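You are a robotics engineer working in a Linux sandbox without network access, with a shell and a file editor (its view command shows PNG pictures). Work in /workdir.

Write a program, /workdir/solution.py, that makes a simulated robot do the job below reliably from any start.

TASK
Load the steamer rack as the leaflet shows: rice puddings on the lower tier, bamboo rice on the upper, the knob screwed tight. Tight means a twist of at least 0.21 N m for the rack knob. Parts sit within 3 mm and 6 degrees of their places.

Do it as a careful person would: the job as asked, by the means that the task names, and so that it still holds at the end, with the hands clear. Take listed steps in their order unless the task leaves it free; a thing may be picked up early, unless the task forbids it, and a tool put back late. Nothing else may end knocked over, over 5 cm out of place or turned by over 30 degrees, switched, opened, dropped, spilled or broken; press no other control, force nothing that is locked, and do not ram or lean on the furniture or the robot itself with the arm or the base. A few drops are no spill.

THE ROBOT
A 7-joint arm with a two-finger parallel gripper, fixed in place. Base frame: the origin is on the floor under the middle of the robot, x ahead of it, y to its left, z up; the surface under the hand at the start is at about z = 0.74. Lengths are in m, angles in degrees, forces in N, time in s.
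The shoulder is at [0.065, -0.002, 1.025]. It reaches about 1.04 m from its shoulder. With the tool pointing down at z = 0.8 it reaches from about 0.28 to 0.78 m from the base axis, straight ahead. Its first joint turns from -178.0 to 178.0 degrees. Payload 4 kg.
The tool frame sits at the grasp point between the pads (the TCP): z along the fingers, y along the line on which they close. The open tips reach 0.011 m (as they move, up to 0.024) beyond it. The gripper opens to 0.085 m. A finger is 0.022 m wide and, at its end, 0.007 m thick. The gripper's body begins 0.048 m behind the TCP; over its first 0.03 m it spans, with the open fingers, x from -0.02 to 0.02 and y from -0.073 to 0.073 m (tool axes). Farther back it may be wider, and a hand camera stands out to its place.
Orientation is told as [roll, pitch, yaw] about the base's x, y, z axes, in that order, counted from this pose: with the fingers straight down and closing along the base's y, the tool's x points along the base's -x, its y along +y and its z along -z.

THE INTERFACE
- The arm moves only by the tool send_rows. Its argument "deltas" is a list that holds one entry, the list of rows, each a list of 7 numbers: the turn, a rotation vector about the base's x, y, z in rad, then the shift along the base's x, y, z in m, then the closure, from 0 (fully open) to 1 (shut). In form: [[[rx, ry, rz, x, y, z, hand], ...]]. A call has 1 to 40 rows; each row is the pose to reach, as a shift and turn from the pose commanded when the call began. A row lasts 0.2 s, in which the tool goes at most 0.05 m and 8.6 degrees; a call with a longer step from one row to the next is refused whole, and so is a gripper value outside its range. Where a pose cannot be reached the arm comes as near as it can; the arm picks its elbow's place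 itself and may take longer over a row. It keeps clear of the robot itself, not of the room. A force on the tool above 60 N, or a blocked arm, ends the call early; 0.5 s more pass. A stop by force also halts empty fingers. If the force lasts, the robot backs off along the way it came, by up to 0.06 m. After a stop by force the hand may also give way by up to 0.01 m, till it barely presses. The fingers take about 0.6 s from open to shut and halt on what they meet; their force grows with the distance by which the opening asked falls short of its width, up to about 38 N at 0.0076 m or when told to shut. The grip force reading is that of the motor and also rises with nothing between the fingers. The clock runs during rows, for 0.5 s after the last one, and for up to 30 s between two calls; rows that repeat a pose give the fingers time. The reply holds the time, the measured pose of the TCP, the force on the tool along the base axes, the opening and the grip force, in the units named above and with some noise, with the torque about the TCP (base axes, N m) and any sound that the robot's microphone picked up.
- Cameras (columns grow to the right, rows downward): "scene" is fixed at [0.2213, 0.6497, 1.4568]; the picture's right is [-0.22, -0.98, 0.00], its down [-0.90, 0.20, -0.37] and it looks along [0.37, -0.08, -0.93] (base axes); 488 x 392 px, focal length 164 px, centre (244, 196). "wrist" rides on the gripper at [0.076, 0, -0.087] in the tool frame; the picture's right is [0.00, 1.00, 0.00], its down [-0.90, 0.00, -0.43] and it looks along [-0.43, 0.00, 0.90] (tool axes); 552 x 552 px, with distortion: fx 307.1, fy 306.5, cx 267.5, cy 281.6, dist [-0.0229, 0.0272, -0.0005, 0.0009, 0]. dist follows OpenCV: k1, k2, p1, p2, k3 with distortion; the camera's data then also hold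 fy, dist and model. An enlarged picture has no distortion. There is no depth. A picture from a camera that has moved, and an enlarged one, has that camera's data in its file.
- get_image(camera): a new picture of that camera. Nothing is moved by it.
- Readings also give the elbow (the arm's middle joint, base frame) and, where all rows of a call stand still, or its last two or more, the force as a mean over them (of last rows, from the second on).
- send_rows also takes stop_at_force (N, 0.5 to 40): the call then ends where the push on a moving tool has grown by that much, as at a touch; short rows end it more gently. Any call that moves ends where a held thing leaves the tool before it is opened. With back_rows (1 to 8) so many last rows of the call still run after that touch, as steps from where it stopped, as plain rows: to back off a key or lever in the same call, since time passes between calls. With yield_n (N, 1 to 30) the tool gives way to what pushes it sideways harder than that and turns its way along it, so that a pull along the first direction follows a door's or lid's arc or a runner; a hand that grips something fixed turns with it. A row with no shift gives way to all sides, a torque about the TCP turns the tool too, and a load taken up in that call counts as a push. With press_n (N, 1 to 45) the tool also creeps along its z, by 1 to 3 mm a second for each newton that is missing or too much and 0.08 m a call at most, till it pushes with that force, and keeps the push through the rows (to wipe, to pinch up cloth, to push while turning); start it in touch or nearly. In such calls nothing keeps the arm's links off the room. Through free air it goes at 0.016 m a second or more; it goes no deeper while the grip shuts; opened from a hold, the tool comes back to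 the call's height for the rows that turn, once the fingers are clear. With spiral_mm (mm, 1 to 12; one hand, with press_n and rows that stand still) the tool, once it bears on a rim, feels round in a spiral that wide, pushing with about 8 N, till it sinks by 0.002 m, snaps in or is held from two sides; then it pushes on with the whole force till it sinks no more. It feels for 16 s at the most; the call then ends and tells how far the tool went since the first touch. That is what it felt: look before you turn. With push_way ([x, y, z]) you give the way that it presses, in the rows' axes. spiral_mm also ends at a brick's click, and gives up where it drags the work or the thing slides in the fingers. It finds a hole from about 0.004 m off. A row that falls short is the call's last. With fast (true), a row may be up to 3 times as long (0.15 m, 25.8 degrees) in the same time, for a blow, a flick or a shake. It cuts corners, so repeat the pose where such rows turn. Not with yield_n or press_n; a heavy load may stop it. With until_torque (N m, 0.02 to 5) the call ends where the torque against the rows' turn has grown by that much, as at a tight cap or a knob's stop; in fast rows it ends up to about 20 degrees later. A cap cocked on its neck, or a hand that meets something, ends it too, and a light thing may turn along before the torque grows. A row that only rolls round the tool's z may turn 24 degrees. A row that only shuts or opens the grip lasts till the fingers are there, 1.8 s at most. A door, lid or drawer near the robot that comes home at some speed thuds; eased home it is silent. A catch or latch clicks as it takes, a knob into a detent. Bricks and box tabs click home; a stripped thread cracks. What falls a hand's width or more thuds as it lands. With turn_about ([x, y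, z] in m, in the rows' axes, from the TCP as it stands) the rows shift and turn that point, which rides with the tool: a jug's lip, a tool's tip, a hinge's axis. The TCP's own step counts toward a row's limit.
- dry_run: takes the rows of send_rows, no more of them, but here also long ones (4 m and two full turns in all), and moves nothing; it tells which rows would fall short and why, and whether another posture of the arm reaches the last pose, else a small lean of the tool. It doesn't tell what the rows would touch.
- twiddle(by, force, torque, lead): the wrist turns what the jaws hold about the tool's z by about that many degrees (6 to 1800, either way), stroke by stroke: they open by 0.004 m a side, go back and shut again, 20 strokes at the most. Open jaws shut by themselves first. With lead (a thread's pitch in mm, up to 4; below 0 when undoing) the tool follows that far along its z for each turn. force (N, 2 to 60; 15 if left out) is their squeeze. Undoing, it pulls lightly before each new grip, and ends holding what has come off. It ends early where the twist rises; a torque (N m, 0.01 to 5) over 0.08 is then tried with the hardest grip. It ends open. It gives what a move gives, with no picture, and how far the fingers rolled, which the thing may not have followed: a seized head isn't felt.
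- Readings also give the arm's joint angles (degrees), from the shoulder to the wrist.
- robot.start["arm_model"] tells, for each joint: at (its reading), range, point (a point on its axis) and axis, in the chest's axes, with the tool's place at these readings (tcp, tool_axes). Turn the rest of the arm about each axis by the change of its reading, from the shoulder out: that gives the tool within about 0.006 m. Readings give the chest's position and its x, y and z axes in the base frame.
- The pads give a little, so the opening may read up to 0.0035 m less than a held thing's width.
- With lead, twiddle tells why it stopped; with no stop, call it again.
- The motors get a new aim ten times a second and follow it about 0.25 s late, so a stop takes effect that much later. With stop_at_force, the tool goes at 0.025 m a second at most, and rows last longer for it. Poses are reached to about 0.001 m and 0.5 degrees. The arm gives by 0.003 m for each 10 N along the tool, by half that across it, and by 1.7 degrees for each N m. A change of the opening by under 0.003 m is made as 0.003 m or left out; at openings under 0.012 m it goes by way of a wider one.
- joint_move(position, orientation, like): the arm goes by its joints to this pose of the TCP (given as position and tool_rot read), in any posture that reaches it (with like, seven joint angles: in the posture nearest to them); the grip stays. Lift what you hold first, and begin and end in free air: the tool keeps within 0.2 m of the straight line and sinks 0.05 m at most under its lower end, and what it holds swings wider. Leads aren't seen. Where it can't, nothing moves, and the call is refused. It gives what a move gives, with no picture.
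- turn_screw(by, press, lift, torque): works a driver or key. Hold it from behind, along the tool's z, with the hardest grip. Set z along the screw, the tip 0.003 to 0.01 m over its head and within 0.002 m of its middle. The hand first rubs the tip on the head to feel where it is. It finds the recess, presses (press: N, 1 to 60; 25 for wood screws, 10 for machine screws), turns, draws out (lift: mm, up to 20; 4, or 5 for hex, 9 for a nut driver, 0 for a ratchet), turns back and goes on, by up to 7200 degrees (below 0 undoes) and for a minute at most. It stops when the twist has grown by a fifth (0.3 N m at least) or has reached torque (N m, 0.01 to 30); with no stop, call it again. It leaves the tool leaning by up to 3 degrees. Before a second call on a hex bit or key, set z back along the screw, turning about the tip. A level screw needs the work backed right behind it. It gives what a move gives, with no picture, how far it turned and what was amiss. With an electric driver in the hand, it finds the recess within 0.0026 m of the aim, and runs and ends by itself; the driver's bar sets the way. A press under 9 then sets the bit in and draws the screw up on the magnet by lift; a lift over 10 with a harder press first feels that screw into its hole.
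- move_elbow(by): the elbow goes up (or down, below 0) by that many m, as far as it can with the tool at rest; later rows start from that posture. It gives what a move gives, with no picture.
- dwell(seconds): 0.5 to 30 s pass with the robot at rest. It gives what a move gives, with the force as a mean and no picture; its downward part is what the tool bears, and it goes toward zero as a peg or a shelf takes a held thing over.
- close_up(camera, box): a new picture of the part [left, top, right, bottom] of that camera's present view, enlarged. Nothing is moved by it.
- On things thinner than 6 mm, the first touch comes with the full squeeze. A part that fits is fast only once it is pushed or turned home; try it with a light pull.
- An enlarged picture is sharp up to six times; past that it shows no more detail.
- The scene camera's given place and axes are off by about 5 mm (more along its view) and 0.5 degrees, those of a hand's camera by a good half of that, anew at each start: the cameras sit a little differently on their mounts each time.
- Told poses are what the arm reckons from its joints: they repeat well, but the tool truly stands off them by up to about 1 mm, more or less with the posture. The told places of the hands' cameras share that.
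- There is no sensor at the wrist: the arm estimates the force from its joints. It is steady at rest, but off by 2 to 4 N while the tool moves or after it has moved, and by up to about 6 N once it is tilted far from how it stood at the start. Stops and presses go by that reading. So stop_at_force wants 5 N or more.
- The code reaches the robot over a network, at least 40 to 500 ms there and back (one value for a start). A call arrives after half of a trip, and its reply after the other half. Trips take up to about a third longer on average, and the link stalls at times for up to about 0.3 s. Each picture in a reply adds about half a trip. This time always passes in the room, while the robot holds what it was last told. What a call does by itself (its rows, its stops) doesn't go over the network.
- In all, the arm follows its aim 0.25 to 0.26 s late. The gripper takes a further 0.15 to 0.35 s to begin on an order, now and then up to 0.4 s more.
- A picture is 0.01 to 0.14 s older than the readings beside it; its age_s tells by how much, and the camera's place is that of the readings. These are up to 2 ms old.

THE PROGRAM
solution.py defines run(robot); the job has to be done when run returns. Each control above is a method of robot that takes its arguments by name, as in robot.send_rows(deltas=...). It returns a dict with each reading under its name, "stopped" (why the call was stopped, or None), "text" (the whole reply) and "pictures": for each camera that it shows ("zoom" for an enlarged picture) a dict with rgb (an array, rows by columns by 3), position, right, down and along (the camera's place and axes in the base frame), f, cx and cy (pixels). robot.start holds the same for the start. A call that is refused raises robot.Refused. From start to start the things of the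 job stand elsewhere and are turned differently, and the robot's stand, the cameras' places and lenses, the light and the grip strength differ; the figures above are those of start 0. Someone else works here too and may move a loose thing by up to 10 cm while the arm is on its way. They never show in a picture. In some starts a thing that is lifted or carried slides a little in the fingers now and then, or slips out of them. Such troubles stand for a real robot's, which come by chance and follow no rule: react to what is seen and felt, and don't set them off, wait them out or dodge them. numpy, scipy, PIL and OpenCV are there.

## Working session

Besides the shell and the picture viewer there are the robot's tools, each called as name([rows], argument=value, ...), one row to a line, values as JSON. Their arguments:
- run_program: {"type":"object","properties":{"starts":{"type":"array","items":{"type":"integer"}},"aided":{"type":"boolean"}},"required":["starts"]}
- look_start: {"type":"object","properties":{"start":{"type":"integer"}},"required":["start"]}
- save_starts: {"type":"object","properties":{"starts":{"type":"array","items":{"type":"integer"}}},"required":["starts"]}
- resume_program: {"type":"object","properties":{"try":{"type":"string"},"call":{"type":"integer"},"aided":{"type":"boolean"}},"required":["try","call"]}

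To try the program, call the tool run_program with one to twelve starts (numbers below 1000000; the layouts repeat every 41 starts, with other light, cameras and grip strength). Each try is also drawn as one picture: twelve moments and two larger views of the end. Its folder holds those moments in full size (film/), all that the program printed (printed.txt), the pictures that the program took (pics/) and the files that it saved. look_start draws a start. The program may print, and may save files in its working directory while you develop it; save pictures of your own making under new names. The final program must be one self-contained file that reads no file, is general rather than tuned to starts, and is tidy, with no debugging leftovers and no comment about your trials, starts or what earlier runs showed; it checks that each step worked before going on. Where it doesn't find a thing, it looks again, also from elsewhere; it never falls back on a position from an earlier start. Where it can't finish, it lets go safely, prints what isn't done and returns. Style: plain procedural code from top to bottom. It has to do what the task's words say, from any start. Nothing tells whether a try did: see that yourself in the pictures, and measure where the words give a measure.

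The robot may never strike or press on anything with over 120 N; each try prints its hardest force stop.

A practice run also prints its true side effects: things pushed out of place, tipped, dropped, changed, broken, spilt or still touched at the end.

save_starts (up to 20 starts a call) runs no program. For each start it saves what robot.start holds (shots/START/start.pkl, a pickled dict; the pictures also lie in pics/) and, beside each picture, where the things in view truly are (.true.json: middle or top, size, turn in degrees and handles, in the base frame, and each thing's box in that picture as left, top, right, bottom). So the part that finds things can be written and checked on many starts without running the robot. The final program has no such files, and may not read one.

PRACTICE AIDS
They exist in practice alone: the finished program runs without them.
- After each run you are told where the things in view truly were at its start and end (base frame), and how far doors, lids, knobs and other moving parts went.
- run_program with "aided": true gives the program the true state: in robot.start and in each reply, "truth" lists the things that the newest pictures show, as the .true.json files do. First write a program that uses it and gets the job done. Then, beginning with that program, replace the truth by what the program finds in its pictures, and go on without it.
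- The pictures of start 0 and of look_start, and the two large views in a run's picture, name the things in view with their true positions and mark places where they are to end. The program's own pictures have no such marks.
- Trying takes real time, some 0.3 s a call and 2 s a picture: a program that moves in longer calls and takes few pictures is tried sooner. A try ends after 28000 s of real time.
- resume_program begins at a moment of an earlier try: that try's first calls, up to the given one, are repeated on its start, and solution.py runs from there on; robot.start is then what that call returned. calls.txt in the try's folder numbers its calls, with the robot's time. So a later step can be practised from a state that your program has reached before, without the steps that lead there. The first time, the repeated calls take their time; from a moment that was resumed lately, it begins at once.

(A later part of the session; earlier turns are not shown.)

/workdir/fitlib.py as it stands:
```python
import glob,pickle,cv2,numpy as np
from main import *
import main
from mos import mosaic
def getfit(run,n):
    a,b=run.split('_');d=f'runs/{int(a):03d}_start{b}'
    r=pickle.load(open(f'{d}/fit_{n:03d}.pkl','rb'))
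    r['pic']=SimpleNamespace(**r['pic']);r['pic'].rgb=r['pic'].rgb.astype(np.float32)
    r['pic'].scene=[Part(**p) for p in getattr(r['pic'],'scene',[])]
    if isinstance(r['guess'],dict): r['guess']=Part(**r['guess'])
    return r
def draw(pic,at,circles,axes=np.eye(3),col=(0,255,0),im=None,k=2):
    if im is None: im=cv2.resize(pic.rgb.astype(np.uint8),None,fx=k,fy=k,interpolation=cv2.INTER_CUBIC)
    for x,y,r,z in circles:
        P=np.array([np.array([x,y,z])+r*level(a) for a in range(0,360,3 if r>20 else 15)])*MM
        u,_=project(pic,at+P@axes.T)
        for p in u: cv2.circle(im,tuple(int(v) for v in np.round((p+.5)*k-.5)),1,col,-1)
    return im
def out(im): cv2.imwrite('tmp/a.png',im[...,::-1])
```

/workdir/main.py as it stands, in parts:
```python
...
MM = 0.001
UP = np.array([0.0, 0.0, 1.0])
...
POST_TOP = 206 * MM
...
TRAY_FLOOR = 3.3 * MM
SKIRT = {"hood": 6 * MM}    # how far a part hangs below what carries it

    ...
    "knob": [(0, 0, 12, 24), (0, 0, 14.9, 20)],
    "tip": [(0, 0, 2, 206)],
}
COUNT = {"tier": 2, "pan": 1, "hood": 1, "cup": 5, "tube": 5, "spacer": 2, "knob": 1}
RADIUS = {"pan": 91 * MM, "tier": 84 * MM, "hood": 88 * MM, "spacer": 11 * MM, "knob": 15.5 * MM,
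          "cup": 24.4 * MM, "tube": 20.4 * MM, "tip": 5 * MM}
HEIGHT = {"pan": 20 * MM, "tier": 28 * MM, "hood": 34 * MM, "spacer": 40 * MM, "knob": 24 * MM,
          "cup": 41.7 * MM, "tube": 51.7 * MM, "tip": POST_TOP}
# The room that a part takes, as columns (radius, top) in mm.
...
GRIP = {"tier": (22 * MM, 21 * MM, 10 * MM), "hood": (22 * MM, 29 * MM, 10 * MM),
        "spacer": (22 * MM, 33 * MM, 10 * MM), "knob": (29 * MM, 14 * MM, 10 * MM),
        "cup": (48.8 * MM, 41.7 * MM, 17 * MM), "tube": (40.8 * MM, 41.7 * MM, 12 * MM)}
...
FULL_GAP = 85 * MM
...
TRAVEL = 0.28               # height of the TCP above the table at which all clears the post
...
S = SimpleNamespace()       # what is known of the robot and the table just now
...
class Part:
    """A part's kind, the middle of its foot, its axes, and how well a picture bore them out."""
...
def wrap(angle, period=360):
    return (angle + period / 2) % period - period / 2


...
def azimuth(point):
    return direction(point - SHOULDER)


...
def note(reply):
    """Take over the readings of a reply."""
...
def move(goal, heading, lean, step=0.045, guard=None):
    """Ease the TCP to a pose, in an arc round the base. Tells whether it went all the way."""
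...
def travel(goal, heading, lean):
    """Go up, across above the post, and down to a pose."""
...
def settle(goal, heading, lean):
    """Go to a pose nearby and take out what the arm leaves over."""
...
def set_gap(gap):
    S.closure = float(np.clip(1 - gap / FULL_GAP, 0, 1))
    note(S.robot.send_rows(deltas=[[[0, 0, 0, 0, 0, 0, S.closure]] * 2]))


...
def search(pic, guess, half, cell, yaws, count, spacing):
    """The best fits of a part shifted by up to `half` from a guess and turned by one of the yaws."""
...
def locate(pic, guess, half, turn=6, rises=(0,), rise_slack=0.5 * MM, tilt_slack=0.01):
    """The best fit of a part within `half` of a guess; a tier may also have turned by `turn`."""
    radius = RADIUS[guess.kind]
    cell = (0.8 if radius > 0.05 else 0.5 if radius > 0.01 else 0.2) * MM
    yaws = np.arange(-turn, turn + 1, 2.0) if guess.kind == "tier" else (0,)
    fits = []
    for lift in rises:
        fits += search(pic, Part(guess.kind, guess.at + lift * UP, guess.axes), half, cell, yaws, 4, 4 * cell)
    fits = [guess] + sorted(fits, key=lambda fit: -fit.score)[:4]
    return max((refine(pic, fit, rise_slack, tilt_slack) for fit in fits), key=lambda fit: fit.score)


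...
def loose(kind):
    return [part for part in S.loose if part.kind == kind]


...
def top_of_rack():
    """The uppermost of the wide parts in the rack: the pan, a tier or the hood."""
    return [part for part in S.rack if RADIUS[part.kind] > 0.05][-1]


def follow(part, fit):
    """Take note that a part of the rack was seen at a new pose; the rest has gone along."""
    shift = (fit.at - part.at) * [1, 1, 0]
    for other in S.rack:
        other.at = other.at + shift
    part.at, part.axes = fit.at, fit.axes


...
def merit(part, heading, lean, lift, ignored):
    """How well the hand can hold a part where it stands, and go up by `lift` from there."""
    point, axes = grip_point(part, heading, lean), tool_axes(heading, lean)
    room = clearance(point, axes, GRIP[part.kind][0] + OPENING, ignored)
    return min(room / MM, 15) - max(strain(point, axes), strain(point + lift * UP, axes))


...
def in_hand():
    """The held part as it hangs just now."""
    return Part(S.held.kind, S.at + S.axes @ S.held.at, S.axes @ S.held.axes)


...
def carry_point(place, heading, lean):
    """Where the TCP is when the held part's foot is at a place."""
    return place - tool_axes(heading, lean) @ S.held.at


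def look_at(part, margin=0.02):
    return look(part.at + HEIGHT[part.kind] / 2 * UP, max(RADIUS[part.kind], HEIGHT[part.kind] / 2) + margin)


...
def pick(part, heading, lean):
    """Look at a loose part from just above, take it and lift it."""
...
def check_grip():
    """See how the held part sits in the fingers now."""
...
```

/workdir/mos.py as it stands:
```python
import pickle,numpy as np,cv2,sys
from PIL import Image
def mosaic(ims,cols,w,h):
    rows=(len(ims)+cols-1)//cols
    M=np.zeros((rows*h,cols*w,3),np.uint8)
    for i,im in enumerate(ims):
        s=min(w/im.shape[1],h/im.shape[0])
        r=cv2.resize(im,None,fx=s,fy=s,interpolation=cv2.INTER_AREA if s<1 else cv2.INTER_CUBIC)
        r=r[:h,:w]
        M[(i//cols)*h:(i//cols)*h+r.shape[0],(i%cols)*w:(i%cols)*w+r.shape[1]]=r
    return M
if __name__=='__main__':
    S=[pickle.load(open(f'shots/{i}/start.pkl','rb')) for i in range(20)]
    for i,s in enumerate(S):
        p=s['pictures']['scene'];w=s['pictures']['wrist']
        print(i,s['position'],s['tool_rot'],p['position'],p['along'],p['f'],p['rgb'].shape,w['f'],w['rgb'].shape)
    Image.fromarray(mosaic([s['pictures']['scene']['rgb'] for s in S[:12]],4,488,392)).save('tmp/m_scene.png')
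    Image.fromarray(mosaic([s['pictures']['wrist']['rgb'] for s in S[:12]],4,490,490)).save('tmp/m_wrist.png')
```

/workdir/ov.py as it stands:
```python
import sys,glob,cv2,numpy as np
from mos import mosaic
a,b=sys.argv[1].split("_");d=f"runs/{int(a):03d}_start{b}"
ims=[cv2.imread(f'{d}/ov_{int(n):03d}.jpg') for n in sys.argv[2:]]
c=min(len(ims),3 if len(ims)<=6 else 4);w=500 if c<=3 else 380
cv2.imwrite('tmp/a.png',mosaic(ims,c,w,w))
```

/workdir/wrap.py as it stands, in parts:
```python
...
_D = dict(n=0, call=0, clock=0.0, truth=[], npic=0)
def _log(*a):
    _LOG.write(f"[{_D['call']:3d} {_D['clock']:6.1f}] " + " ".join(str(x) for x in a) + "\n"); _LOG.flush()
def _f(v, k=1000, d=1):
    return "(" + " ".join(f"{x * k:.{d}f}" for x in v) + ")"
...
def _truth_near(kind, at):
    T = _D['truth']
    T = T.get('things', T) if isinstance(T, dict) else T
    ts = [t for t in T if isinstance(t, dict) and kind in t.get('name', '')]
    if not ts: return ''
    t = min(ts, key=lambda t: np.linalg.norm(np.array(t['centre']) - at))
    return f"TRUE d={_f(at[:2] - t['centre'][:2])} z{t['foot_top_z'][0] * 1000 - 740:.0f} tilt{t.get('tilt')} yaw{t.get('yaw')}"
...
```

```bash
cd /workdir; cat > lg.sh <<'EOF'
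#!/bin/bash
# lg.sh run start : condensed log
d=runs/$(printf %03d $1)_start$2
grep "FIT\|>>\|!!\|TEXT\|twiddle\|<< cal" $d/log.txt | grep -v "FIT.*calibrate\|stopped in row.*as was asked" | cut -c1-${3:-170}
EOF
sed -i 's/d=glob.glob(f.runs\/{int(sys.argv\[1\]):03d}_\*.)\[0\]/a,b=sys.argv[1].split("_");d=f"runs\/{int(a):03d}_start{b}"/' ov.py
sed -i "s/    d=glob.glob(f'runs\/{run:03d}_\*')\[0\]/    a,b=run.split('_');d=f'runs\/{int(a):03d}_start{b}'/" fitlib.py
for s in 5 6 0; do echo "== $s"; sed -n '/>> screw_knob/,$p' runs/013_start$s/log.txt | grep -v "^  \|^$\|^Trace" | cut -c1-420 | tail -n +8 | grep -v "err.*j (.*) $" | head -24; done
```

```text
== 5
[532  985.0]   FIT#114 screw_knob hood s=0.84 at (593.4 128.1 155.3) off (-0.8 -0.3 -0.7) up (0.3 -0.2) yaw -45.2 TRUE d=(-1.6 1.1) z155 tilt0 yaw-131.0
[533  985.0]   FIT#115 screw_knob tip s=0.08 at (593.4 124.8 1.1) off (0.2 -3.2 -0.1) up (0.0 -0.0) yaw 0.0 
[534  985.0]   FIT#116 check_grip knob s=0.83 at (595.7 128.9 250.3) off (1.6 1.9 -1.8) up (-1.3 0.0) yaw -12.2 
[537  992.1] send_rows n=24 d=(-0.1 -0.2 -14.3) h=1.00 {'stop_at_force': 5} -> (592.5 124.2 234.2) err (0.6 0.4 7.7) F (0.0 0.0 0.9) T (0.00 -0.02 0.13) gap 31.6/33 j (-7 41 -40 69 25 79 143) stopped in row 16: the force on the tool changed by as much as was asked; the commanded pose now lies on the row's line, as far along as the tool got
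[537  992.1]    TEXT stopped in row 16: the force on the tool changed by as much as was asked; the commanded pose now lies on the row's line, as far along as the tool got
[538 1058.5]    TEXT fingers rolled: 1030.0 | strokes: 6
[540 1119.5]    TEXT fingers rolled: 760.0 | strokes: 5
[542 1188.1] twiddle  {'by': 1800, 'force': 15, 'torque': 0.3, 'lead': 1} -> (594.7 128.1 229.3) err  F (-0.9 -0.3 -1.7) T (-0.03 -0.30 0.19) gap 47.3/0 j (23 37 19 70 -11 76 -90) the twist at the wrist rose to the torque asked for
[542 1188.1]    TEXT fingers rolled: 656.0 | strokes: 6 | stopped: the twist at the wrist rose to the torque asked for
[544 1200.5] twiddle  {'by': 1800, 'force': 15, 'torque': 0.3, 'lead': 1} -> (594.7 128.4 229.5) err  F (-0.1 -1.2 0.0) T (0.18 0.06 0.22) gap 47.3/0 j (24 37 20 70 -12 76 -95) the twist at the wrist rose to the torque asked for
[544 1200.5]    TEXT fingers rolled: 2.0 | strokes: 2 | stopped: the twist at the wrist rose to the torque asked for
[546 1203.8] send_rows n=26 d=(0.0 0.0 16.8) h=1.00  -> (594.9 128.3 238.1) err (0.2 -0.1 -8.2) F (0.7 -0.8 1.1) T (-0.02 0.13 0.10) gap 0.0/24 j (30 38 33 69 -20 78 -143) stopped in row 13: the held thing left the tool; the commanded pose is now the measured one
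[546 1203.8]    TEXT stopped in row 13: the held thing left the tool; the commanded pose is now the measured one
[547 1207.8]    TEXT out of reach, approached as far as the arm can: row 15 (row 15: joint 6, 7 at its end (1 is at the shoulder); short by 0.002 m and 7.0 degrees)
[547 1207.8] !! TROUBLE the arm was stopped on its way
[547 1207.8] Traceback (most recent call last):
<run_path>.Trouble: the arm was stopped on its way
== 6
[430  786.3]   FIT#108 screw_knob hood s=0.85 at (402.5 434.9 156.4) off (-0.3 0.0 -0.1) up (-0.0 0.2) yaw -40.8 TRUE d=(-1.5 -1.1) z156 tilt0 yaw-76.0
[431  786.3]   FIT#109 screw_knob tip s=0.89 at (401.6 435.5 1.4) off (-1.1 0.4 0.1) up (-0.0 0.0) yaw 0.0 
[432  786.3]   FIT#110 check_grip knob s=0.86 at (402.9 433.5 252.1) off (-0.3 -1.7 -0.1) up (-1.3 0.5) yaw -9.5 
[436  860.4]    TEXT fingers rolled: 1000.0 | strokes: 6
[438  920.4]    TEXT fingers rolled: 720.0 | strokes: 5
[440  988.1] twiddle  {'by': 1800, 'force': 15, 'torque': 0.3, 'lead': 1} -> (403.1 436.7 220.4) err  F (1.8 -0.5 -1.4) T (0.05 0.35 0.10) gap 47.4/0 j (58 37 11 70 -6 74 -100) the twist at the wrist rose to the torque asked for
[440  988.1]    TEXT fingers rolled: 682.0 | strokes: 6 | stopped: the twist at the wrist rose to the torque asked for
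[442 1000.6] twiddle  {'by': 1800, 'force': 15, 'torque': 0.3, 'lead': 1} -> (402.9 436.9 220.5) err  F (-0.1 -0.6 -0.9) T (0.09 0.03 0.23) gap 47.4/0 j (58 37 11 70 -7 74 -101) the twist at the wrist rose to the torque asked for
[442 1000.6]    TEXT fingers rolled: 0.0 | strokes: 2 | stopped: the twist at the wrist rose to the torque asked for
[444 1006.2]    TEXT out of reach, approached as far as the arm can: row 24 (row 24: joint 6, 7 at its end (1 is at the shoulder); short by 0.003 m and 4.0 degrees)
[445 1006.7] send_rows n=26 d=(0.9 0.1 20.4) h=1.00  -> (402.8 434.4 240.5) err (0.9 -2.5 -19.4) F (0.8 0.0 -0.5) T (0.10 0.30 0.22) gap 0.0/25 j (83 72 113 69 -80 118 -175) stopped in row 1: the held thing left the tool; the commanded pose is now the measured one
[445 1006.7]    TEXT stopped in row 1: the held thing left the tool; the commanded pose is now the measured one
[445 1006.7] !! TROUBLE the arm was stopped on its way
[445 1006.7] Traceback (most recent call last):
<run_path>.Trouble: the arm was stopped on its way
== 0
[445  928.2]   FIT#109 pick knob s=0.88 at (315.1 281.5 0.4) off (-0.5 -0.2 0.0) up (0.0 -0.0) yaw 0.0 
[452  940.8]   FIT#110 screw_knob hood s=0.87 at (422.4 378.3 156.5) off (0.4 -0.0 0.2) up (0.2 0.3) yaw -49.3 TRUE d=(0.4 1.3) z155 tilt1 yaw-96.0
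[453  940.8]   FIT#111 screw_knob tip s=0.49 at (420.2 372.8 1.2) off (-2.2 -5.1 -0.0) up (-0.0 -0.0) yaw -0.0 
[454  940.8]   FIT#112 check_grip knob s=0.83 at (422.7 377.7 251.5) off (-0.6 0.5 -0.0) up (-0.5 -1.4) yaw -1.7 
[457  949.3] send_rows n=23 d=(0.3 -0.6 -14.3) h=1.00 {'stop_at_force': 5} -> (420.5 372.1 234.2) err (0.2 -0.2 9.1) F (-0.2 -0.3 0.3) T (0.08 -0.10 0.28) gap 31.6/38 j (57 32 19 78 -10 72 -136) stopped in row 14: the force on the tool changed by as much as was asked; the commanded pose now lies on the row's line, as far along as the tool got
[457  949.3]    TEXT stopped in row 14: the force on the tool changed by as much as was asked; the commanded pose now lies on the row's line, as far along as the tool got
[458  969.3] twiddle  {'by': 1800, 'force': 15, 'torque': 0.3, 'lead': 1} -> (420.2 372.3 231.4) err  F (1.4 1.4 0.2) T (-0.27 0.09 0.16) gap 0.0/30 j (43 32 -5 77 3 72 -16) the grip shut on nothing
[458  969.3]    TEXT heard: thud | fingers rolled: 50.0 | strokes: 1 | stopped: the grip shut on nothing
[460  972.1] twiddle  {'by': 1800, 'force': 15, 'torque': 0.3, 'lead': 1} -> (420.2 372.3 231.4) err  F (1.2 1.2 0.2) T (-0.25 0.07 0.16) gap 0.0/31 j (43 32 -5 77 3 72 -16) the jaws are shut, and hold nothing
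[460  972.1]    TEXT fingers rolled: 0.0 | strokes: 0 | stopped: the jaws are shut, and hold nothing
[462  974.9] twiddle  {'by': 1800, 'force': 15, 'torque': 0.3, 'lead': 1} -> (420.2 372.3 231.4) err  F (1.3 1.3 0.3) T (-0.26 0.07 0.17) gap 0.0/30 j (43 32 -5 77 3 72 -16) the jaws are shut, and hold nothing
[462  974.9]    TEXT fingers rolled: 0.0 | strokes: 0 | stopped: the jaws are shut, and hold nothing
[464  977.8] twiddle  {'by': 1800, 'force': 15, 'torque': 0.3, 'lead': 1} -> (420.2 372.3 231.4) err  F (1.5 1.4 0.3) T (-0.28 0.10 0.16) gap 0.0/31 j (43 32 -5 77 3 72 -16) the jaws are shut, and hold nothing
[464  977.8]    TEXT fingers rolled: 0.0 | strokes: 0 | stopped: the jaws are shut, and hold nothing
```

```bash
cd /workdir && for s in 5 0; do echo "== $s"; grep -B4 -A3 "TROUBLE.*slipped" runs/013_start$s/log.txt | cut -c1-260; done
```

```text
== 5
[109  235.3] send_rows n=2 d=(0.0 0.0 0.0) h=1.00  -> (411.8 -217.1 49.2) err (0.0 -0.1 0.5) F (-0.5 1.0 -0.9) T (0.05 -0.14 -0.06) gap 48.0/33 j (-24 36 15 114 -24 32 -86) 
[110  236.3] send_rows n=2 d=(-0.0 -0.0 20.0) h=1.00  -> (411.7 -216.9 69.5) err (-0.1 0.2 0.3) F (0.9 1.2 -1.7) T (-0.11 0.15 0.04) gap 48.0/33 j (-23 33 17 114 -23 35 -88) 
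[111  238.6] send_rows n=9 d=(0.0 -0.0 210.4) h=1.00  -> (411.4 -217.3 277.6) err (-0.3 -0.4 -2.3) F (-0.1 0.4 -0.4) T (-0.05 -0.01 0.14) gap 33.1/2 j (-16 16 25 95 -11 71 -100) stopped in row 9: the held thing left the tool; the commanded pose is now the meas
[111  238.6]    TEXT heard: thud | stopped in row 9: the held thing left the tool; the commanded pose is now the measured one
[111  238.6] !! TROUBLE the cup slipped out of the fingers
[111  238.6] >> let_go
[112  239.9] send_rows n=2 d=(0.0 0.0 0.0) h=0.45  -> (411.5 -216.9 277.9) err (0.1 0.4 0.3) F (-0.4 0.3 -0.6) T (0.00 -0.03 0.19) gap 46.8/0 j (-16 16 25 95 -11 71 -100) 
[112  239.9] >> find_rack
--
[293  565.8] send_rows n=2 d=(0.0 0.0 0.0) h=1.00  -> (410.1 -134.0 55.4) err (-0.2 0.0 0.1) F (-0.4 -0.6 -0.4) T (0.09 -0.17 0.02) gap 40.4/33 j (-50 40 -41 118 43 38 103) 
[294  566.7] send_rows n=2 d=(0.0 0.0 20.0) h=1.00  -> (410.3 -134.3 75.6) err (0.2 -0.3 0.2) F (-0.1 -0.2 -1.9) T (0.11 -0.02 0.23) gap 40.4/33 j (-51 38 -43 117 40 41 104) 
[295  568.4] send_rows n=8 d=(0.0 0.0 204.3) h=1.00  -> (410.0 -134.1 223.5) err (-0.3 0.2 -56.4) F (-0.3 0.2 0.4) T (-0.13 -0.17 0.11) gap 0.0/26 j (-64 25 -59 105 24 64 119) stopped in row 6: the held thing left the tool; the commanded pose is now the measur
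[295  568.4]    TEXT stopped in row 6: the held thing left the tool; the commanded pose is now the measured one
[295  568.4] !! TROUBLE the tube slipped out of the fingers
[295  568.4] >> let_go
[296  569.8] send_rows n=2 d=(0.0 0.0 0.0) h=0.84  -> (410.0 -134.1 223.8) err (0.0 0.0 0.3) F (-0.3 0.8 1.3) T (-0.10 -0.05 0.09) gap 13.9/0 j (-64 25 -59 105 24 64 119) 
[297  570.9] send_rows n=3 d=(0.0 0.0 56.1) h=0.84  -> (409.6 -134.1 280.5) err (-0.4 0.0 0.6) F (0.2 -0.2 -1.6) T (0.03 0.05 0.34) gap 13.9/0 j (-67 20 -62 98 19 73 123) 
--
[374  710.7] send_rows n=2 d=(0.0 0.0 0.0) h=1.00  -> (490.0 -214.9 55.4) err (0.0 0.0 0.2) F (-0.3 0.0 0.9) T (0.26 -0.08 0.34) gap 40.8/33 j (-53 50 -45 97 44 52 108) 
[375  711.7] send_rows n=2 d=(0.0 -0.0 20.0) h=1.00  -> (490.0 -215.7 76.3) err (0.0 -0.8 0.9) F (0.4 0.1 -1.8) T (0.07 -0.01 0.20) gap 40.8/33 j (-55 49 -47 96 43 55 109) 
[376  713.2] send_rows n=8 d=(0.0 0.0 203.6) h=1.00  -> (489.5 -215.3 224.0) err (-0.5 0.4 -55.9) F (-0.4 -0.1 -0.6) T (0.05 -0.15 0.22) gap 29.5/0 j (-58 38 -55 85 32 74 118) stopped in row 6: the held thing left the tool; the commanded pose is now the measur
[376  713.2]    TEXT stopped in row 6: the held thing left the tool; the commanded pose is now the measured one
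[376  713.2] !! TROUBLE the tube slipped out of the fingers
[376  713.2] >> let_go
[377  714.6] send_rows n=2 d=(0.0 0.0 0.0) h=0.49  -> (489.6 -215.6 223.6) err (0.1 -0.3 -0.4) F (0.4 -0.6 -1.0) T (0.03 0.01 0.15) gap 43.9/0 j (-58 38 -55 85 32 74 118) 
[378  715.9] send_rows n=3 d=(0.0 0.0 56.3) h=0.49  -> (489.7 -215.1 281.0) err (0.1 0.5 1.1) F (-0.2 -2.2 -1.1) T (0.35 -0.04 0.18) gap 43.9/0 j (-58 35 -56 78 29 81 121) 
== 0
[406  833.3] send_rows n=2 d=(0.0 0.0 0.0) h=1.00  -> (2.6 533.7 40.1) err (0.2 0.1 0.4) F (-0.1 0.8 1.5) T (-0.27 -0.13 0.37) gap 21.8/38 j (99 52 -26 106 88 56 36) 
[407  834.5] send_rows n=2 d=(-0.0 0.0 20.0) h=1.00  -> (2.7 533.6 59.9) err (0.1 -0.1 -0.2) F (-0.5 0.4 -1.9) T (0.04 -0.27 0.39) gap 21.8/38 j (98 49 -28 107 85 56 40) 
[408  836.2] send_rows n=9 d=(-0.0 0.0 220.5) h=1.00  -> (2.8 534.0 135.0) err (0.1 0.4 -145.4) F (-0.8 1.6 -0.3) T (-0.10 -0.26 0.30) gap 0.0/31 j (95 41 -31 105 76 59 52) stopped in row 4: the held thing left the tool; the commanded pose is now the measured 
[408  836.2]    TEXT stopped in row 4: the held thing left the tool; the commanded pose is now the measured one
[408  836.2] !! TROUBLE the hood slipped out of the fingers
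[408  836.2] >> let_go
[409  837.8] send_rows n=2 d=(0.0 0.0 0.0) h=0.84  -> (2.7 533.9 134.5) err (-0.1 -0.1 -0.5) F (-0.7 1.1 -0.5) T (-0.11 -0.25 0.37) gap 14.0/0 j (95 41 -31 105 76 59 52) 
[410  839.8] send_rows n=6 d=(-0.0 0.0 145.9) h=0.84  -> (2.9 534.1 281.2) err (0.2 0.2 0.8) F (0.8 1.1 0.1) T (-0.39 0.00 0.36) gap 14.0/0 j (90 28 -38 94 61 69 74) 
```

```bash
cd /workdir && cat > summ.py <<'EOF'
import sys,re,glob,numpy as np
from collections import defaultdict
D=defaultdict(list)
for d in sum((sorted(glob.glob(f'runs/{int(a):03d}_*')) for a in sys.argv[1:]),[]):
    for l in open(d+'/log.txt'):
        m=re.search(r'FIT#(\d+) (\S+) (\S+) s=(\S+) at \((.*?)\) off \((.*?)\) up \((.*?)\)(?:.*TRUE d=\((.*?)\) z(\S+) tilt(\S+))?',l)
        if m:
            v=lambda s:np.array(s.split(),float)
            D[m[2]+' '+m[3]].append((float(m[4]),v(m[6]),np.hypot(*v(m[7])),np.hypot(*v(m[8])) if m[8] else 0,d[5:].replace('_start','_')+'#'+m[1]))
for k,L in D.items():
    s=np.array([x[0] for x in L]);o=np.array([x[1] for x in L]);oxy=np.hypot(o[:,0],o[:,1]);t=np.array([x[2] for x in L]);e=np.array([x[3] for x in L])
    print(f"{k:18s} n={len(L):3d} s med {np.median(s):.2f} min {s.min():.2f}[{L[s.argmin()][4]}] off {np.median(oxy):.1f} max {oxy.max():.1f}[{L[oxy.argmax()][4]}] dz {o[:,2].min():.1f}..{o[:,2].max():.1f} tilt max {t.max():.1f}[{L[t.argmax()][4]}]"+(f" true max {e.max():.1f}" if e.max() else ''))
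EOF
python summ.py 13; for s in 5 0; do grep -A12 "TROUBLE.*slipped" runs/013_start$s/log.txt >/dev/null; done; grep -h "FIT.*pick" runs/013_start5/log.txt | cut -c1-170; grep -h "FIT.* hood" runs/013_start0/log.txt | cut -c1-170
```

```text
calibrate tier     n= 18 s med 0.93 min 0.89[013_0#6] off 3.9 max 6.8[013_5#1] dz -7.1..3.3 tilt max 0.4[013_5#4] true max 5.9
pick tier          n=  6 s med 0.88 min 0.85[013_6#55] off 1.0 max 1.4[013_0#7] dz -0.1..0.7 tilt max 0.0[013_0#7] true max 2.9
find_pan pan       n= 15 s med 0.89 min 0.74[013_0#106] off 0.6 max 1.7[013_0#8] dz -0.2..0.6 tilt max 0.0[013_0#8] true max 2.2
check_grip tier    n=  6 s med 0.65 min 0.60[013_5#59] off 1.1 max 2.1[013_6#57] dz -0.7..0.3 tilt max 0.7[013_6#9] true max 1.9
thread tier        n=  6 s med 0.86 min 0.86[013_0#10] off 0.6 max 0.9[013_6#10] dz 0.0..0.6 tilt max 0.2[013_6#58] true max 2.1
pick cup           n= 16 s med 0.97 min 0.95[013_0#11] off 1.0 max 2.2[013_6#19] dz 0.1..0.9 tilt max 0.0[013_0#11] true max 2.5
find_tier tier     n=120 s med 0.91 min 0.52[013_6#47] off 0.4 max 1.1[013_6#36] dz -0.9..0.8 tilt max 3.0[013_6#28] true max 3.1
check_grip cup     n= 30 s med 0.84 min 0.79[013_6#33] off 0.8 max 3.2[013_0#14] dz -1.1..1.3 tilt max 1.7[013_0#17] true max 2.4
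load cup           n= 15 s med 0.92 min 0.86[013_0#26] off 0.5 max 1.2[013_6#34] dz -2.6..0.2 tilt max 3.1[013_6#26] true max 3.3
pick spacer        n=  6 s med 0.94 min 0.93[013_0#99] off 0.5 max 0.9[013_6#99] dz -0.9..0.1 tilt max 0.0[013_0#51] true max 2.1
check_grip spacer  n=  6 s med 0.81 min 0.79[013_6#101] off 1.7 max 3.4[013_0#101] dz -0.5..0.4 tilt max 2.2[013_5#107] true max 2.2
thread spacer      n=  6 s med 0.89 min 0.86[013_5#56] off 0.9 max 1.3[013_5#108] dz -0.9..0.0 tilt max 0.8[013_5#108] true max 2.1
pick tube          n= 17 s med 0.97 min 0.96[013_0#59] off 0.5 max 1.6[013_6#83] dz 0.0..0.7 tilt max 0.0[013_0#59] true max 2.3
check_grip tube    n= 30 s med 0.88 min 0.82[013_5#77] off 0.6 max 2.6[013_6#62] dz -5.8..0.8 tilt max 0.7[013_6#81] true max 2.5
load tube          n= 15 s med 0.95 min 0.92[013_0#74] off 0.5 max 1.0[013_0#66] dz -2.1..0.5 tilt max 2.2[013_5#88] true max 2.2
pick hood          n=  4 s med 0.93 min 0.91[013_6#103] off 0.8 max 0.9[013_0#103] dz -0.2..0.2 tilt max 0.0[013_0#103] true max 1.6
find_rack tier     n=  4 s med 0.93 min 0.92[013_5#80] off 0.4 max 0.5[013_5#62] dz -0.3..0.5 tilt max 1.6[013_5#80] true max 2.1
check_grip hood    n=  3 s med 0.73 min 0.73[013_0#107] off 0.9 max 1.3[013_0#107] dz -0.5..-0.1 tilt max 1.0[013_6#105] true max 2.6
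thread hood        n=  3 s med 0.79 min 0.79[013_0#108] off 0.4 max 0.4[013_0#108] dz -2.2..-1.8 tilt max 0.5[013_0#108] true max 1.7
pick knob          n=  3 s med 0.86 min 0.84[013_5#113] off 0.5 max 0.7[013_6#107] dz 0.0..0.6 tilt max 0.0[013_0#109]
screw_knob hood    n=  3 s med 0.85 min 0.84[013_5#114] off 0.4 max 0.9[013_5#114] dz -0.7..0.2 tilt max 0.4[013_0#110] true max 1.9
screw_knob tip     n=  3 s med 0.49 min 0.08[013_5#115] off 3.2 max 5.6[013_0#111] dz -0.1..0.1 tilt max 0.0[013_0#111]
check_grip knob    n=  3 s med 0.83 min 0.83[013_0#112] off 1.7 max 2.5[013_5#116] dz -1.8..-0.0 tilt max 1.5[013_0#112]
[ 56  134.8]   FIT#7 pick tier s=0.87 at (442.4 302.1 0.2) off (0.4 0.4 0.2) up (0.0 0.0) yaw 34.6 TRUE d=(-0.6 2.1) z0 tilt0 yaw-91.0
[ 78  182.0]   FIT#11 pick cup s=0.98 at (409.6 -53.0 4.1) off (0.0 0.8 0.9) up (0.0 -0.0) yaw 0.0 TRUE d=(-0.4 1.0) z4 tilt0 yaw-89.0
[106  229.3]   FIT#19 pick cup s=0.99 at (411.5 -216.9 3.9) off (-0.2 -2.1 0.6) up (-0.0 0.0) yaw 0.0 TRUE d=(-0.5 1.1) z4 tilt0 yaw-89.0
[132  285.3]   FIT#21 pick cup s=0.98 at (438.3 -230.6 3.6) off (0.6 -0.8 0.4) up (-0.0 0.0) yaw 0.0 TRUE d=(-0.7 1.4) z4 tilt0 yaw-90.0
[159  332.8]   FIT#29 pick cup s=0.96 at (488.2 -133.2 3.4) off (-0.4 1.6 0.1) up (0.0 0.0) yaw -0.0 TRUE d=(-0.8 1.8) z4 tilt0 yaw-89.0
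[184  380.3]   FIT#37 pick cup s=0.97 at (566.4 -132.7 3.8) off (-0.3 1.0 0.6) up (-0.0 0.0) yaw 0.0 TRUE d=(-0.6 1.3) z4 tilt0 yaw-89.0
[212  419.4]   FIT#45 pick cup s=0.96 at (643.1 -49.6 4.0) off (-0.5 1.1 0.8) up (-0.0 0.0) yaw 0.0 TRUE d=(-0.9 1.4) z4 tilt0 yaw-89.0
[242  470.9]   FIT#53 pick spacer s=0.95 at (446.7 129.0 -0.4) off (0.0 -0.2 -0.3) up (0.0 -0.0) yaw 0.0 TRUE d=(-0.3 1.0) z0 tilt0 yaw28.0
[266  514.4]   FIT#57 pick tier s=0.87 at (817.4 424.6 0.1) off (-0.0 1.0 0.2) up (0.0 0.0) yaw 49.8 TRUE d=(-0.6 1.6) z0 tilt0 yaw-76.0
[288  558.4]   FIT#61 pick tube s=0.97 at (410.6 -134.9 3.8) off (-0.0 0.8 0.6) up (-0.0 0.0) yaw 0.0 TRUE d=(-0.4 1.1) z4 tilt0 yaw-89.0
[318  614.8]   FIT#63 pick tube s=0.97 at (412.4 -133.3 3.7) off (-0.2 0.5 0.5) up (-0.0 0.0) yaw 0.0 TRUE d=(-0.6 0.7) z4 tilt0 yaw-91.0
[344  659.5]   FIT#71 pick tube s=0.98 at (487.3 -51.8 3.4) off (0.2 -0.1 0.2) up (-0.0 0.0) yaw 0.0 TRUE d=(-0.7 1.2) z4 tilt0 yaw-89.0
[370  703.8]   FIT#79 pick tube s=0.97 at (489.7 -215.8 4.0) off (0.1 -0.0 0.7) up (0.0 0.0) yaw -0.0 TRUE d=(-0.3 1.2) z4 tilt0 yaw-89.0
[399  759.9]   FIT#81 pick tube s=0.96 at (501.0 -213.6 3.9) off (0.3 0.1 0.7) up (-0.0 0.0) yaw 0.0 TRUE d=(-1.0 1.4) z4 tilt0 yaw-101.0
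[428  810.6]   FIT#89 pick tube s=0.97 at (565.3 -50.7 3.3) off (0.3 1.0 0.1) up (0.0 0.0) yaw -0.0 TRUE d=(-0.7 1.3) z4 tilt0 yaw-89.0
[453  846.0]   FIT#97 pick tube s=0.98 at (567.3 -214.9 3.2) off (0.3 0.9 0.0) up (0.0 0.0) yaw -0.0 TRUE d=(-0.7 1.1) z4 tilt0 yaw-89.0
[477  881.4]   FIT#105 pick spacer s=0.95 at (370.0 145.2 -0.9) off (0.4 -0.5 -0.9) up (0.0 0.0) yaw -0.0 TRUE d=(-1.0 1.2) z0 tilt0 yaw103.0
[503  935.9]   FIT#109 pick hood s=0.95 at (441.9 511.9 -0.1) off (0.4 0.7 -0.0) up (-0.0 -0.0) yaw -0.0 TRUE d=(-1.1 0.9) z0 tilt0 yaw-85.0
[525  974.2]   FIT#113 pick knob s=0.84 at (660.5 287.8 0.6) off (-0.4 0.2 0.6) up (-0.0 0.0) yaw 0.0 
[402  825.7]   FIT#103 pick hood s=0.92 at (9.4 539.2 0.5) off (0.4 -0.8 0.1) up (-0.0 -0.0) yaw -0.0 TRUE d=(-0.6 1.2) z0 tilt0 yaw-47.0
[421  872.9]   FIT#105 pick hood s=0.93 at (7.2 540.4 0.2) off (-0.2 -0.8 -0.2) up (-0.0 -0.0) yaw -0.0 TRUE d=(0.2 1.4) z0 tilt0 yaw-47.0
[429  887.5]   FIT#107 check_grip hood s=0.73 at (322.0 388.2 239.9) off (-0.5 1.2 -0.5) up (-0.4 -0.4) yaw -49.3 TRUE d=(-0.0 1.2) z238 tilt1 yaw-96.0
[438  906.5]   FIT#108 thread hood s=0.79 at (422.0 378.3 156.2) off (-0.1 0.4 -2.2) up (0.0 0.5) yaw -49.3 TRUE d=(-0.0 1.3) z155 tilt1 yaw-96.0
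[452  940.8]   FIT#110 screw_knob hood s=0.87 at (422.4 378.3 156.5) off (0.4 -0.0 0.2) up (0.2 0.3) yaw -49.3 TRUE d=(0.4 1.3) z155 tilt1 yaw-96.0
```

View /workdir/runs/013_start6/film.png

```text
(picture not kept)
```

```bash
cd /workdir && ls runs/013_start6/state_* | tail -2 && ls runs/013_start0/state_* | tail -1 && ls runs/013_start5/state_* | tail -1 && tail -22 runs/013_start6/calls.txt | cut -c1-150 | head -4; cat > build.py <<'EOF'
import sys,base64
s=open('main.py').read()+open('wrap.py').read()
if len(sys.argv)>1:
    # build.py run_start call stepindex [extra.py]
    a,b=sys.argv[1].split('_')
    blob=base64.b64encode(open(f'runs/{int(a):03d}_start{b}/state_{int(sys.argv[2]):03d}.pkl','rb').read()).decode()
    s+=f'''
import base64 as _b64
def begin(robot):
    st = _pk.loads(_b64.b64decode("{blob}"))
    vars(S).update(st); S.robot = robot
    S.loose = [Part(**p) for p in st['loose']]; S.rack = [Part(**p) for p in st['rack']]; S.pan = S.rack[0]
    _D['call'] = {int(sys.argv[2])}
find_parts = lambda: None
STEPS = STEPS[{int(sys.argv[3])}:]
'''
    if len(sys.argv)>4: s+=open(sys.argv[4]).read()
open('solution.py','w').write(s)
EOF
python - <<'EOF'
s=open('main.py').read()
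s=s.replace('SKIRT = {"hood": 6 * MM}','SKIRT = {"hood": 8 * MM}')
s=s.replace('''    "tip": [(0, 0, 2, 206)],
''','').replace(', "tip": 5 * MM','').replace(', "tip": POST_TOP','')
s=s.replace("cell = (0.8 if radius > 0.05 else 0.5 if radius > 0.01 else 0.2) * MM","cell = (0.8 if RADIUS[guess.kind] > 0.05 else 0.5) * MM").replace("    radius = RADIUS[guess.kind]\n","")
s=s.replace('"knob": (29 * MM,','"knob": (31 * MM,')
open('main.py','w').write(s)
EOF
cat > x_knob.py <<'EOF'
def _xk(kind):
    knob = loose(kind)[0]
    take = max((merit(knob, azimuth(knob.at) + turn, 0, 0.07, [knob]) - abs(abs(turn) - 100) / 100,
                azimuth(knob.at) + turn) for turn in range(-160, 161, 8))[1]
    pick(knob, take, 0)
    heading = azimuth(S.pan.at) + 100
    travel(np.array([*S.pan.at[:2], S.table + TRAVEL]), heading, 0)
    hood = top_of_rack()
    follow(hood, locate(look_at(hood), hood, 0.02, rise_slack=2 * MM, tilt_slack=2))
    check_grip()
    tip = hood.at + hood.axes[:, 2] * HEIGHT['hood']; tip[2] = S.table + POST_TOP
    settle(carry_point(tip + 4 * MM * UP, heading, 0), heading, 0)
    move(carry_point(tip - 14 * MM * UP, heading, 0), heading, 0, step=0.001, guard=5)
    _log('foot', _f(in_hand().at - [0, 0, S.table]))
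    S.held = None
    for _ in range(5):
        r = note(S.robot.twiddle(by=1800, force=15, torque=0.15, lead=1))
        _log(r['stopped'], S.heading, {k: v for k, v in r.items() if k not in ('text', 'truth', 'pictures')})
        if r['stopped']: break
    S.heading = azimuth(S.at) + wrap(S.heading - azimuth(S.at))
    S.closure = 1 - S.gap / FULL_GAP
    note(S.robot.dwell(seconds=1))
    set_gap(0)
    note(S.robot.dwell(seconds=1))
    for k in range(24):
        r = note(S.robot.send_rows(deltas=[[[0, 0, -np.radians(3), 0, 0, 0, 1]] * 4]))
        _log('   heading', round(S.heading, 2), _truth_near('hood', S.at))
        if k % 4 == 3:
            S.robot.get_image(camera='scene'); _log([(t['name'], t['yaw']) for t in _D['truth'] if 'knob' in t['name'] or 'pan' in t['name'] or 'hood' in t['name']])
    set_gap(0.045)
STEPS = [(_xk, 'knob')]
EOF
C=$(ls runs/013_start6/state_* | tail -1 | grep -o '[0-9]*.pkl' | cut -d. -f1); echo $C; python build.py 13_6 $C 15 x_knob.py; sed -n "$((10#$C-1)),$((10#$C+2))p" runs/013_start6/calls.txt | cut -c1-160
```

```text
runs/013_start6/state_397.pkl
runs/013_start6/state_418.pkl
runs/013_start0/state_438.pkl
runs/013_start5/state_520.pkl
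424 776.7 s send_rows
425 779.1 s send_rows
426 780.5 s send_rows
427 781.4 s send_rows
418
417 767.4 s send_rows
418 767.5 s close_up
419 769.2 s send_rows
420 770.2 s send_rows
```

resume_program(try="runs/013_start6", call=418, aided=true)

```text
start 6: the program ran to its end; ended at 1017 s after 54 calls; force stops 0; side effects: none; picture: runs/014_start6/film.png
truly, at the start (base frame, m): steamer pan middle [0.403, 0.437, 0.843], turned -46.0 degrees; steamer tier middle [0.191, 0.476, 0.754], turned -44.0 degrees; rice pudding cup middle [0.403, 0.2, 0.765], turned -46.0 degrees; rice pudding cup middle [0.517, 0.082, 0.765], turned -46.0 degrees; rice pudding cup middle [0.516, 0.195, 0.765], turned -46.0 degrees; rice pudding cup middle [0.572, 0.249, 0.765], turned -46.0 degrees; rice pudding cup middle [0.571, 0.362, 0.765], turned -46.0 degrees; brass spacer middle [0.144, 0.354, 0.76], turned 1.0 degrees; steamer tier middle [0.31, 0.702, 0.754], turned -119.0 degrees; bamboo rice tube middle [0.46, 0.141, 0.77], turned -46.0 degrees; bamboo rice tube middle [0.459, 0.254, 0.77], turned -46.0 degrees; bamboo rice tube middle [0.573, 0.136, 0.77], turned -46.0 degrees; bamboo rice tube middle [0.515, 0.308, 0.77], turned -46.0 degrees; bamboo rice tube middle [0.629, 0.19, 0.77], turned -46.0 degrees; brass spacer middle [0.296, 0.322, 0.76], turned 36.0 degrees; drip hood middle [0.033, 0.61, 0.757], turned -36.0 degrees
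truly, at the end (base frame, m): steamer pan middle [0.404, 0.436, 0.843], turned -47.0 degrees; steamer tier middle [0.404, 0.435, 0.782], turned -39.0 degrees; rice pudding cup middle [0.406, 0.492, 0.792], turned -85.0 degrees; steamer tier middle [0.404, 0.435, 0.85], turned -111.0 degrees; bamboo rice tube middle [0.407, 0.493, 0.865], turned -92.0 degrees; drip hood middle [0.404, 0.436, 0.913], turned -78.0 degrees; rack knob middle [0.404, 0.436, 0.942], turned 95.0 degrees; leaflet middle [0.702, 0.483, 0.873], turned -46.0 degrees; pudding tray middle [0.544, 0.222, 0.746], turned -46.0 degrees
calls 472 clock 1017.3
```

```bash
cd /workdir; tail -n +10 runs/014_start6/log.txt | cut -c1-250 | sed 's/n=4 d=(0.0 0.0 0.0) h=1.00//; s/err ([^)]*)//' | grep -v "   heading" | cut -c1-200; grep "   heading" runs/014_start6/log.txt | awk '{printf "%s ", $4}'
```

```text
[427  781.3] send_rows n=2 d=(-0.0 0.0 20.0) h=1.00  -> (241.9 334.3 47.3)  F (0.3 -0.1 -2.4) T (0.17 0.02 -0.02) gap 30.7/38 j (55 34 -8 118 9 28 87) 
[428  783.7] send_rows n=9 d=(0.0 0.0 232.9) h=1.00  -> (241.4 334.2 281.2)  F (-0.5 1.8 -2.8) T (-0.40 -0.02 -0.11) gap 30.7/38 j (51 12 -13 98 3 70 93) 
[429  785.9] send_rows n=8 d=(161.6 100.9 -1.0) h=1.00  -> (404.1 435.0 278.8)  F (-0.9 0.9 -1.9) T (-0.08 -0.12 0.01) gap 30.7/38 j (48 36 -8 62 5 83 97) 
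[430  785.9]   FIT#2 _xk hood s=0.84 at (402.6 434.9 156.7) off (-0.2 0.0 0.2) up (-0.1 0.1) yaw -40.8 TRUE d=(-1.4 -1.1) z156 tilt0 yaw-76.0
[431  785.9]   FIT#3 check_grip knob s=0.86 at (402.6 434.2 251.9) off (-0.6 -0.8 0.3) up (-0.7 0.3) yaw -5.7 
[432  788.1] send_rows n=3 d=(-0.2 0.7 -41.6) h=1.00  -> (402.9 436.1 237.3)  F (0.0 0.6 -0.5) T (-0.07 0.18 0.12) gap 30.7/38 j (47 37 -8 68 5 76 97) 
[433  789.1] send_rows n=2 d=(1.0 -0.4 -0.1) h=1.00  -> (403.8 435.9 237.7)  F (-0.2 1.5 -0.2) T (-0.30 0.15 0.06) gap 30.7/38 j (48 37 -8 67 5 76 96) 
[434  795.4] send_rows n=31 d=(0.1 -0.2 -18.5) h=1.00 {'stop_at_force': 5} -> (403.2 436.4 223.5)  F (-2.1 1.1 -0.7) T (0.04 0.33 0.19) gap 30.7/38 j (47 37 -8 69 5 74 96) stopped in row 28: the force
[434  795.4]    TEXT stopped in row 28: the force on the tool changed by as much as was asked; the commanded pose now lies on the row's line, as far along as the tool got
[434  795.4] foot (401.8 435.7 196.3)
[435  862.0] twiddle  {'by': 1800, 'force': 15, 'torque': 0.15, 'lead': 1} -> (403.2 436.6 222.0) err  F (-1.6 0.5 -2.0) T (-0.04 -0.05 -0.01) gap 46.1/0 j (70 40 35 70 -21 76 -175) 
[435  862.0]    TEXT fingers rolled: 1010.0 | strokes: 6
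[435  862.0] None 221.39860364656428 {'stopped': None, 'clock': 862.0, 'position': [0.4032, 0.4366, 0.962], 'tool_rot': [-0.8, -0.1, 41.4], 'force': [-1.6, 0.5, -2.0], 'mean force': [-1.39, 0.48, -2.0
[436  922.9] twiddle  {'by': 1800, 'force': 15, 'torque': 0.15, 'lead': 1} -> (403.3 436.7 220.9) err  F (-0.7 1.1 -0.9) T (-0.21 -0.11 0.22) gap 46.1/0 j (68 39 32 70 -20 76 -176) 
[436  922.9]    TEXT fingers rolled: 720.0 | strokes: 5
[436  922.9] None 221.50034906709095 {'stopped': None, 'clock': 922.9, 'position': [0.4033, 0.4367, 0.9609], 'tool_rot': [-0.2, 0.1, 41.5], 'force': [-0.7, 1.1, -0.9], 'mean force': [-0.51, 1.03, -0.8
[437  975.0] twiddle  {'by': 1800, 'force': 15, 'torque': 0.15, 'lead': 1} -> (402.4 435.7 220.3) err  F (0.5 0.6 -2.4) T (-0.18 0.34 -0.05) gap 47.4/0 j (46 38 -10 68 7 75 -20) the twist at the wrist
[437  975.0]    TEXT fingers rolled: 399.0 | strokes: 5 | stopped: the twist at the wrist rose to the torque asked for
[437  975.0] the twist at the wrist rose to the torque asked for 396.80488687971604 {'stopped': 'the twist at the wrist rose to the torque asked for', 'clock': 975.0, 'position': [0.4024, 0.4357, 0.96
[438  976.6] dwell  {'seconds': 1} -> (402.4 435.7 220.3) err  F (0.5 0.6 -2.4) T (-0.18 0.34 -0.05) gap 47.4/0 j (46 38 -10 68 7 75 -20) 
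[439  978.0] send_rows n=2 d=(0.0 0.0 0.0) h=1.00  -> (402.4 435.7 220.3)  F (0.5 0.6 -2.4) T (-0.17 0.34 -0.05) gap 30.7/38 j (46 38 -10 68 7 75 -20) 
[440  979.6] dwell  {'seconds': 1} -> (402.4 435.7 220.3) err  F (0.7 0.6 -2.3) T (-0.16 0.34 -0.05) gap 30.7/38 j (46 38 -10 68 7 75 -20) 
[441  981.0] send_rows   -> (402.4 435.7 220.3)  F (-0.2 1.2 -2.7) T (-0.29 0.14 0.25) gap 30.7/38 j (47 38 -10 68 6 75 -22) 
[442  982.3] send_rows   -> (402.3 435.8 220.3)  F (0.1 0.1 -2.1) T (-0.03 0.04 0.28) gap 30.7/38 j (47 38 -9 68 6 75 -25) 
[443  983.7] send_rows   -> (402.3 435.8 220.3)  F (0.1 0.8 -2.0) T (-0.17 0.13 0.31) gap 30.7/38 j (48 38 -8 68 5 75 -27) 
[444  985.1] send_rows   -> (402.3 435.9 220.3)  F (-0.1 1.0 -2.1) T (0.03 0.15 0.26) gap 30.7/38 j (48 38 -8 68 5 75 -30) 
[445  985.1] [('steamer pan', -47.0), ('drip hood', -77.0), ('rack knob', 130.0)]
[446  986.6] send_rows   -> (402.3 435.9 220.3)  F (1.3 0.0 -1.6) T (0.04 0.59 0.23) gap 30.7/38 j (48 38 -7 68 4 75 -32) 
[447  988.0] send_rows   -> (402.3 436.0 220.3)  F (1.2 -0.4 -1.9) T (-0.03 0.28 0.29) gap 30.7/38 j (49 38 -6 68 4 75 -35) 
[448  989.4] send_rows   -> (402.2 436.0 220.3)  F (0.8 -1.1 -1.3) T (0.10 0.14 0.12) gap 30.7/38 j (49 38 -5 68 3 75 -38) 
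[449  990.8] send_rows   -> (402.2 436.0 220.3)  F (0.1 -0.8 -1.6) T (0.27 -0.10 0.34) gap 30.7/38 j (49 38 -5 68 3 75 -40) 
[450  990.8] [('steamer pan', -47.0), ('drip hood', -77.0), ('rack knob', 118.0)]
[451  992.3] send_rows   -> (402.2 436.1 220.3)  F (-0.4 -0.1 -0.7) T (-0.05 0.17 0.18) gap 30.7/38 j (50 38 -4 68 2 75 -43) 
[452  993.6] send_rows   -> (402.2 436.1 220.3)  F (-0.5 -1.5 -0.9) T (0.45 0.05 0.32) gap 30.7/38 j (50 38 -3 68 2 75 -46) 
[453  995.0] send_rows   -> (402.2 436.2 220.3)  F (-0.6 -1.0 0.2) T (-0.07 0.22 0.31) gap 30.7/38 j (50 38 -3 68 1 75 -48) 
[454  996.4] send_rows   -> (402.2 436.2 220.3)  F (-0.2 -1.6 0.3) T (0.22 0.20 0.42) gap 30.7/38 j (50 38 -2 68 1 74 -51) 
[455  996.4] [('steamer pan', -47.0), ('drip hood', -77.0), ('rack knob', 108.0)]
[456  997.9] send_rows   -> (402.1 436.2 220.3)  F (0.6 -1.5 -0.4) T (0.23 0.17 0.47) gap 31.4/38 j (51 38 -1 69 0 74 -53) 
[457  999.3] send_rows   -> (402.2 436.8 220.2)  F (-2.2 -0.1 -0.1) T (0.49 0.09 0.52) gap 31.4/37 j (51 38 -1 69 -0 74 -56) 
[458 1000.7] send_rows   -> (402.3 436.8 220.2)  F (-3.5 0.5 -1.1) T (0.48 -0.08 0.71) gap 31.4/38 j (51 38 0 69 -1 74 -59) 
[459 1002.1] send_rows   -> (402.3 436.8 220.2)  F (-0.1 2.7 0.0) T (-0.13 0.05 0.58) gap 31.4/38 j (52 37 1 69 -1 74 -61) 
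[460 1002.1] [('steamer pan', -47.0), ('drip hood', -77.0), ('rack knob', 98.0)]
[461 1003.8] send_rows   -> (402.3 436.9 220.1)  F (0.5 2.1 -1.4) T (0.03 -0.11 0.39) gap 31.4/38 j (52 37 2 69 -1 74 -64) 
[462 1005.1] send_rows   -> (401.7 437.0 220.1)  F (-2.1 2.2 -2.1) T (0.25 0.02 0.41) gap 31.7/38 j (53 37 2 69 -2 74 -66) 
[463 1006.5] send_rows   -> (402.5 436.8 220.1)  F (-1.8 2.7 -2.5) T (-0.19 0.22 0.45) gap 32.0/38 j (53 37 3 69 -3 74 -69) 
[464 1007.9] send_rows   -> (402.6 436.9 220.1)  F (-1.5 3.3 -2.2) T (0.24 -0.18 0.46) gap 32.0/38 j (53 37 4 69 -3 74 -72) 
[465 1007.9] [('steamer pan', -47.0), ('drip hood', -78.0), ('rack knob', 95.0)]
[466 1009.4] send_rows   -> (402.4 436.9 220.0)  F (-1.6 2.9 -1.6) T (0.19 -0.29 0.49) gap 32.0/38 j (54 37 4 70 -4 74 -75) 
[467 1010.8] send_rows   -> (402.2 437.1 220.1)  F (-1.2 5.3 -2.0) T (0.11 -0.16 0.44) gap 32.0/38 j (54 37 5 70 -4 74 -78) 
[468 1012.2] send_rows   -> (402.6 436.8 220.1)  F (-0.1 4.2 -3.2) T (-0.25 -0.03 0.10) gap 31.7/38 j (55 37 6 70 -4 74 -81) 
[469 1013.6] send_rows   -> (402.7 436.8 220.2)  F (0.2 3.8 -2.2) T (0.20 -0.13 0.07) gap 31.7/37 j (55 37 7 70 -5 74 -83) 
[470 1013.6] [('steamer pan', -47.0), ('drip hood', -78.0), ('rack knob', 95.0)]
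[471 1015.9] send_rows n=2 d=(0.0 0.0 0.0) h=0.47  -> (402.8 436.5 220.2)  F (-0.9 -0.2 -1.9) T (0.14 -0.10 -0.02) gap 45.1/0 j (55 37 7 70 -5 74 -84) 
[472 1017.3] send_rows n=4 d=(0.0 -0.0 60.0) h=0.47  -> (402.0 435.2 280.9)  F (-1.4 1.1 -2.6) T (-0.18 -0.04 0.07) gap 45.1/0 j (55 35 7 62 -5 83 -84) 
34.1 31.1 28.01 25.31 22.21 19.21 16.2 13.3 10.41 7.31 4.31 1.5 -1.3 -4.2 -7.6 -10.3 -13.3 -16.2 -19.5 -22.4 -25.7 -28.8 -32.0 -35.2 
```

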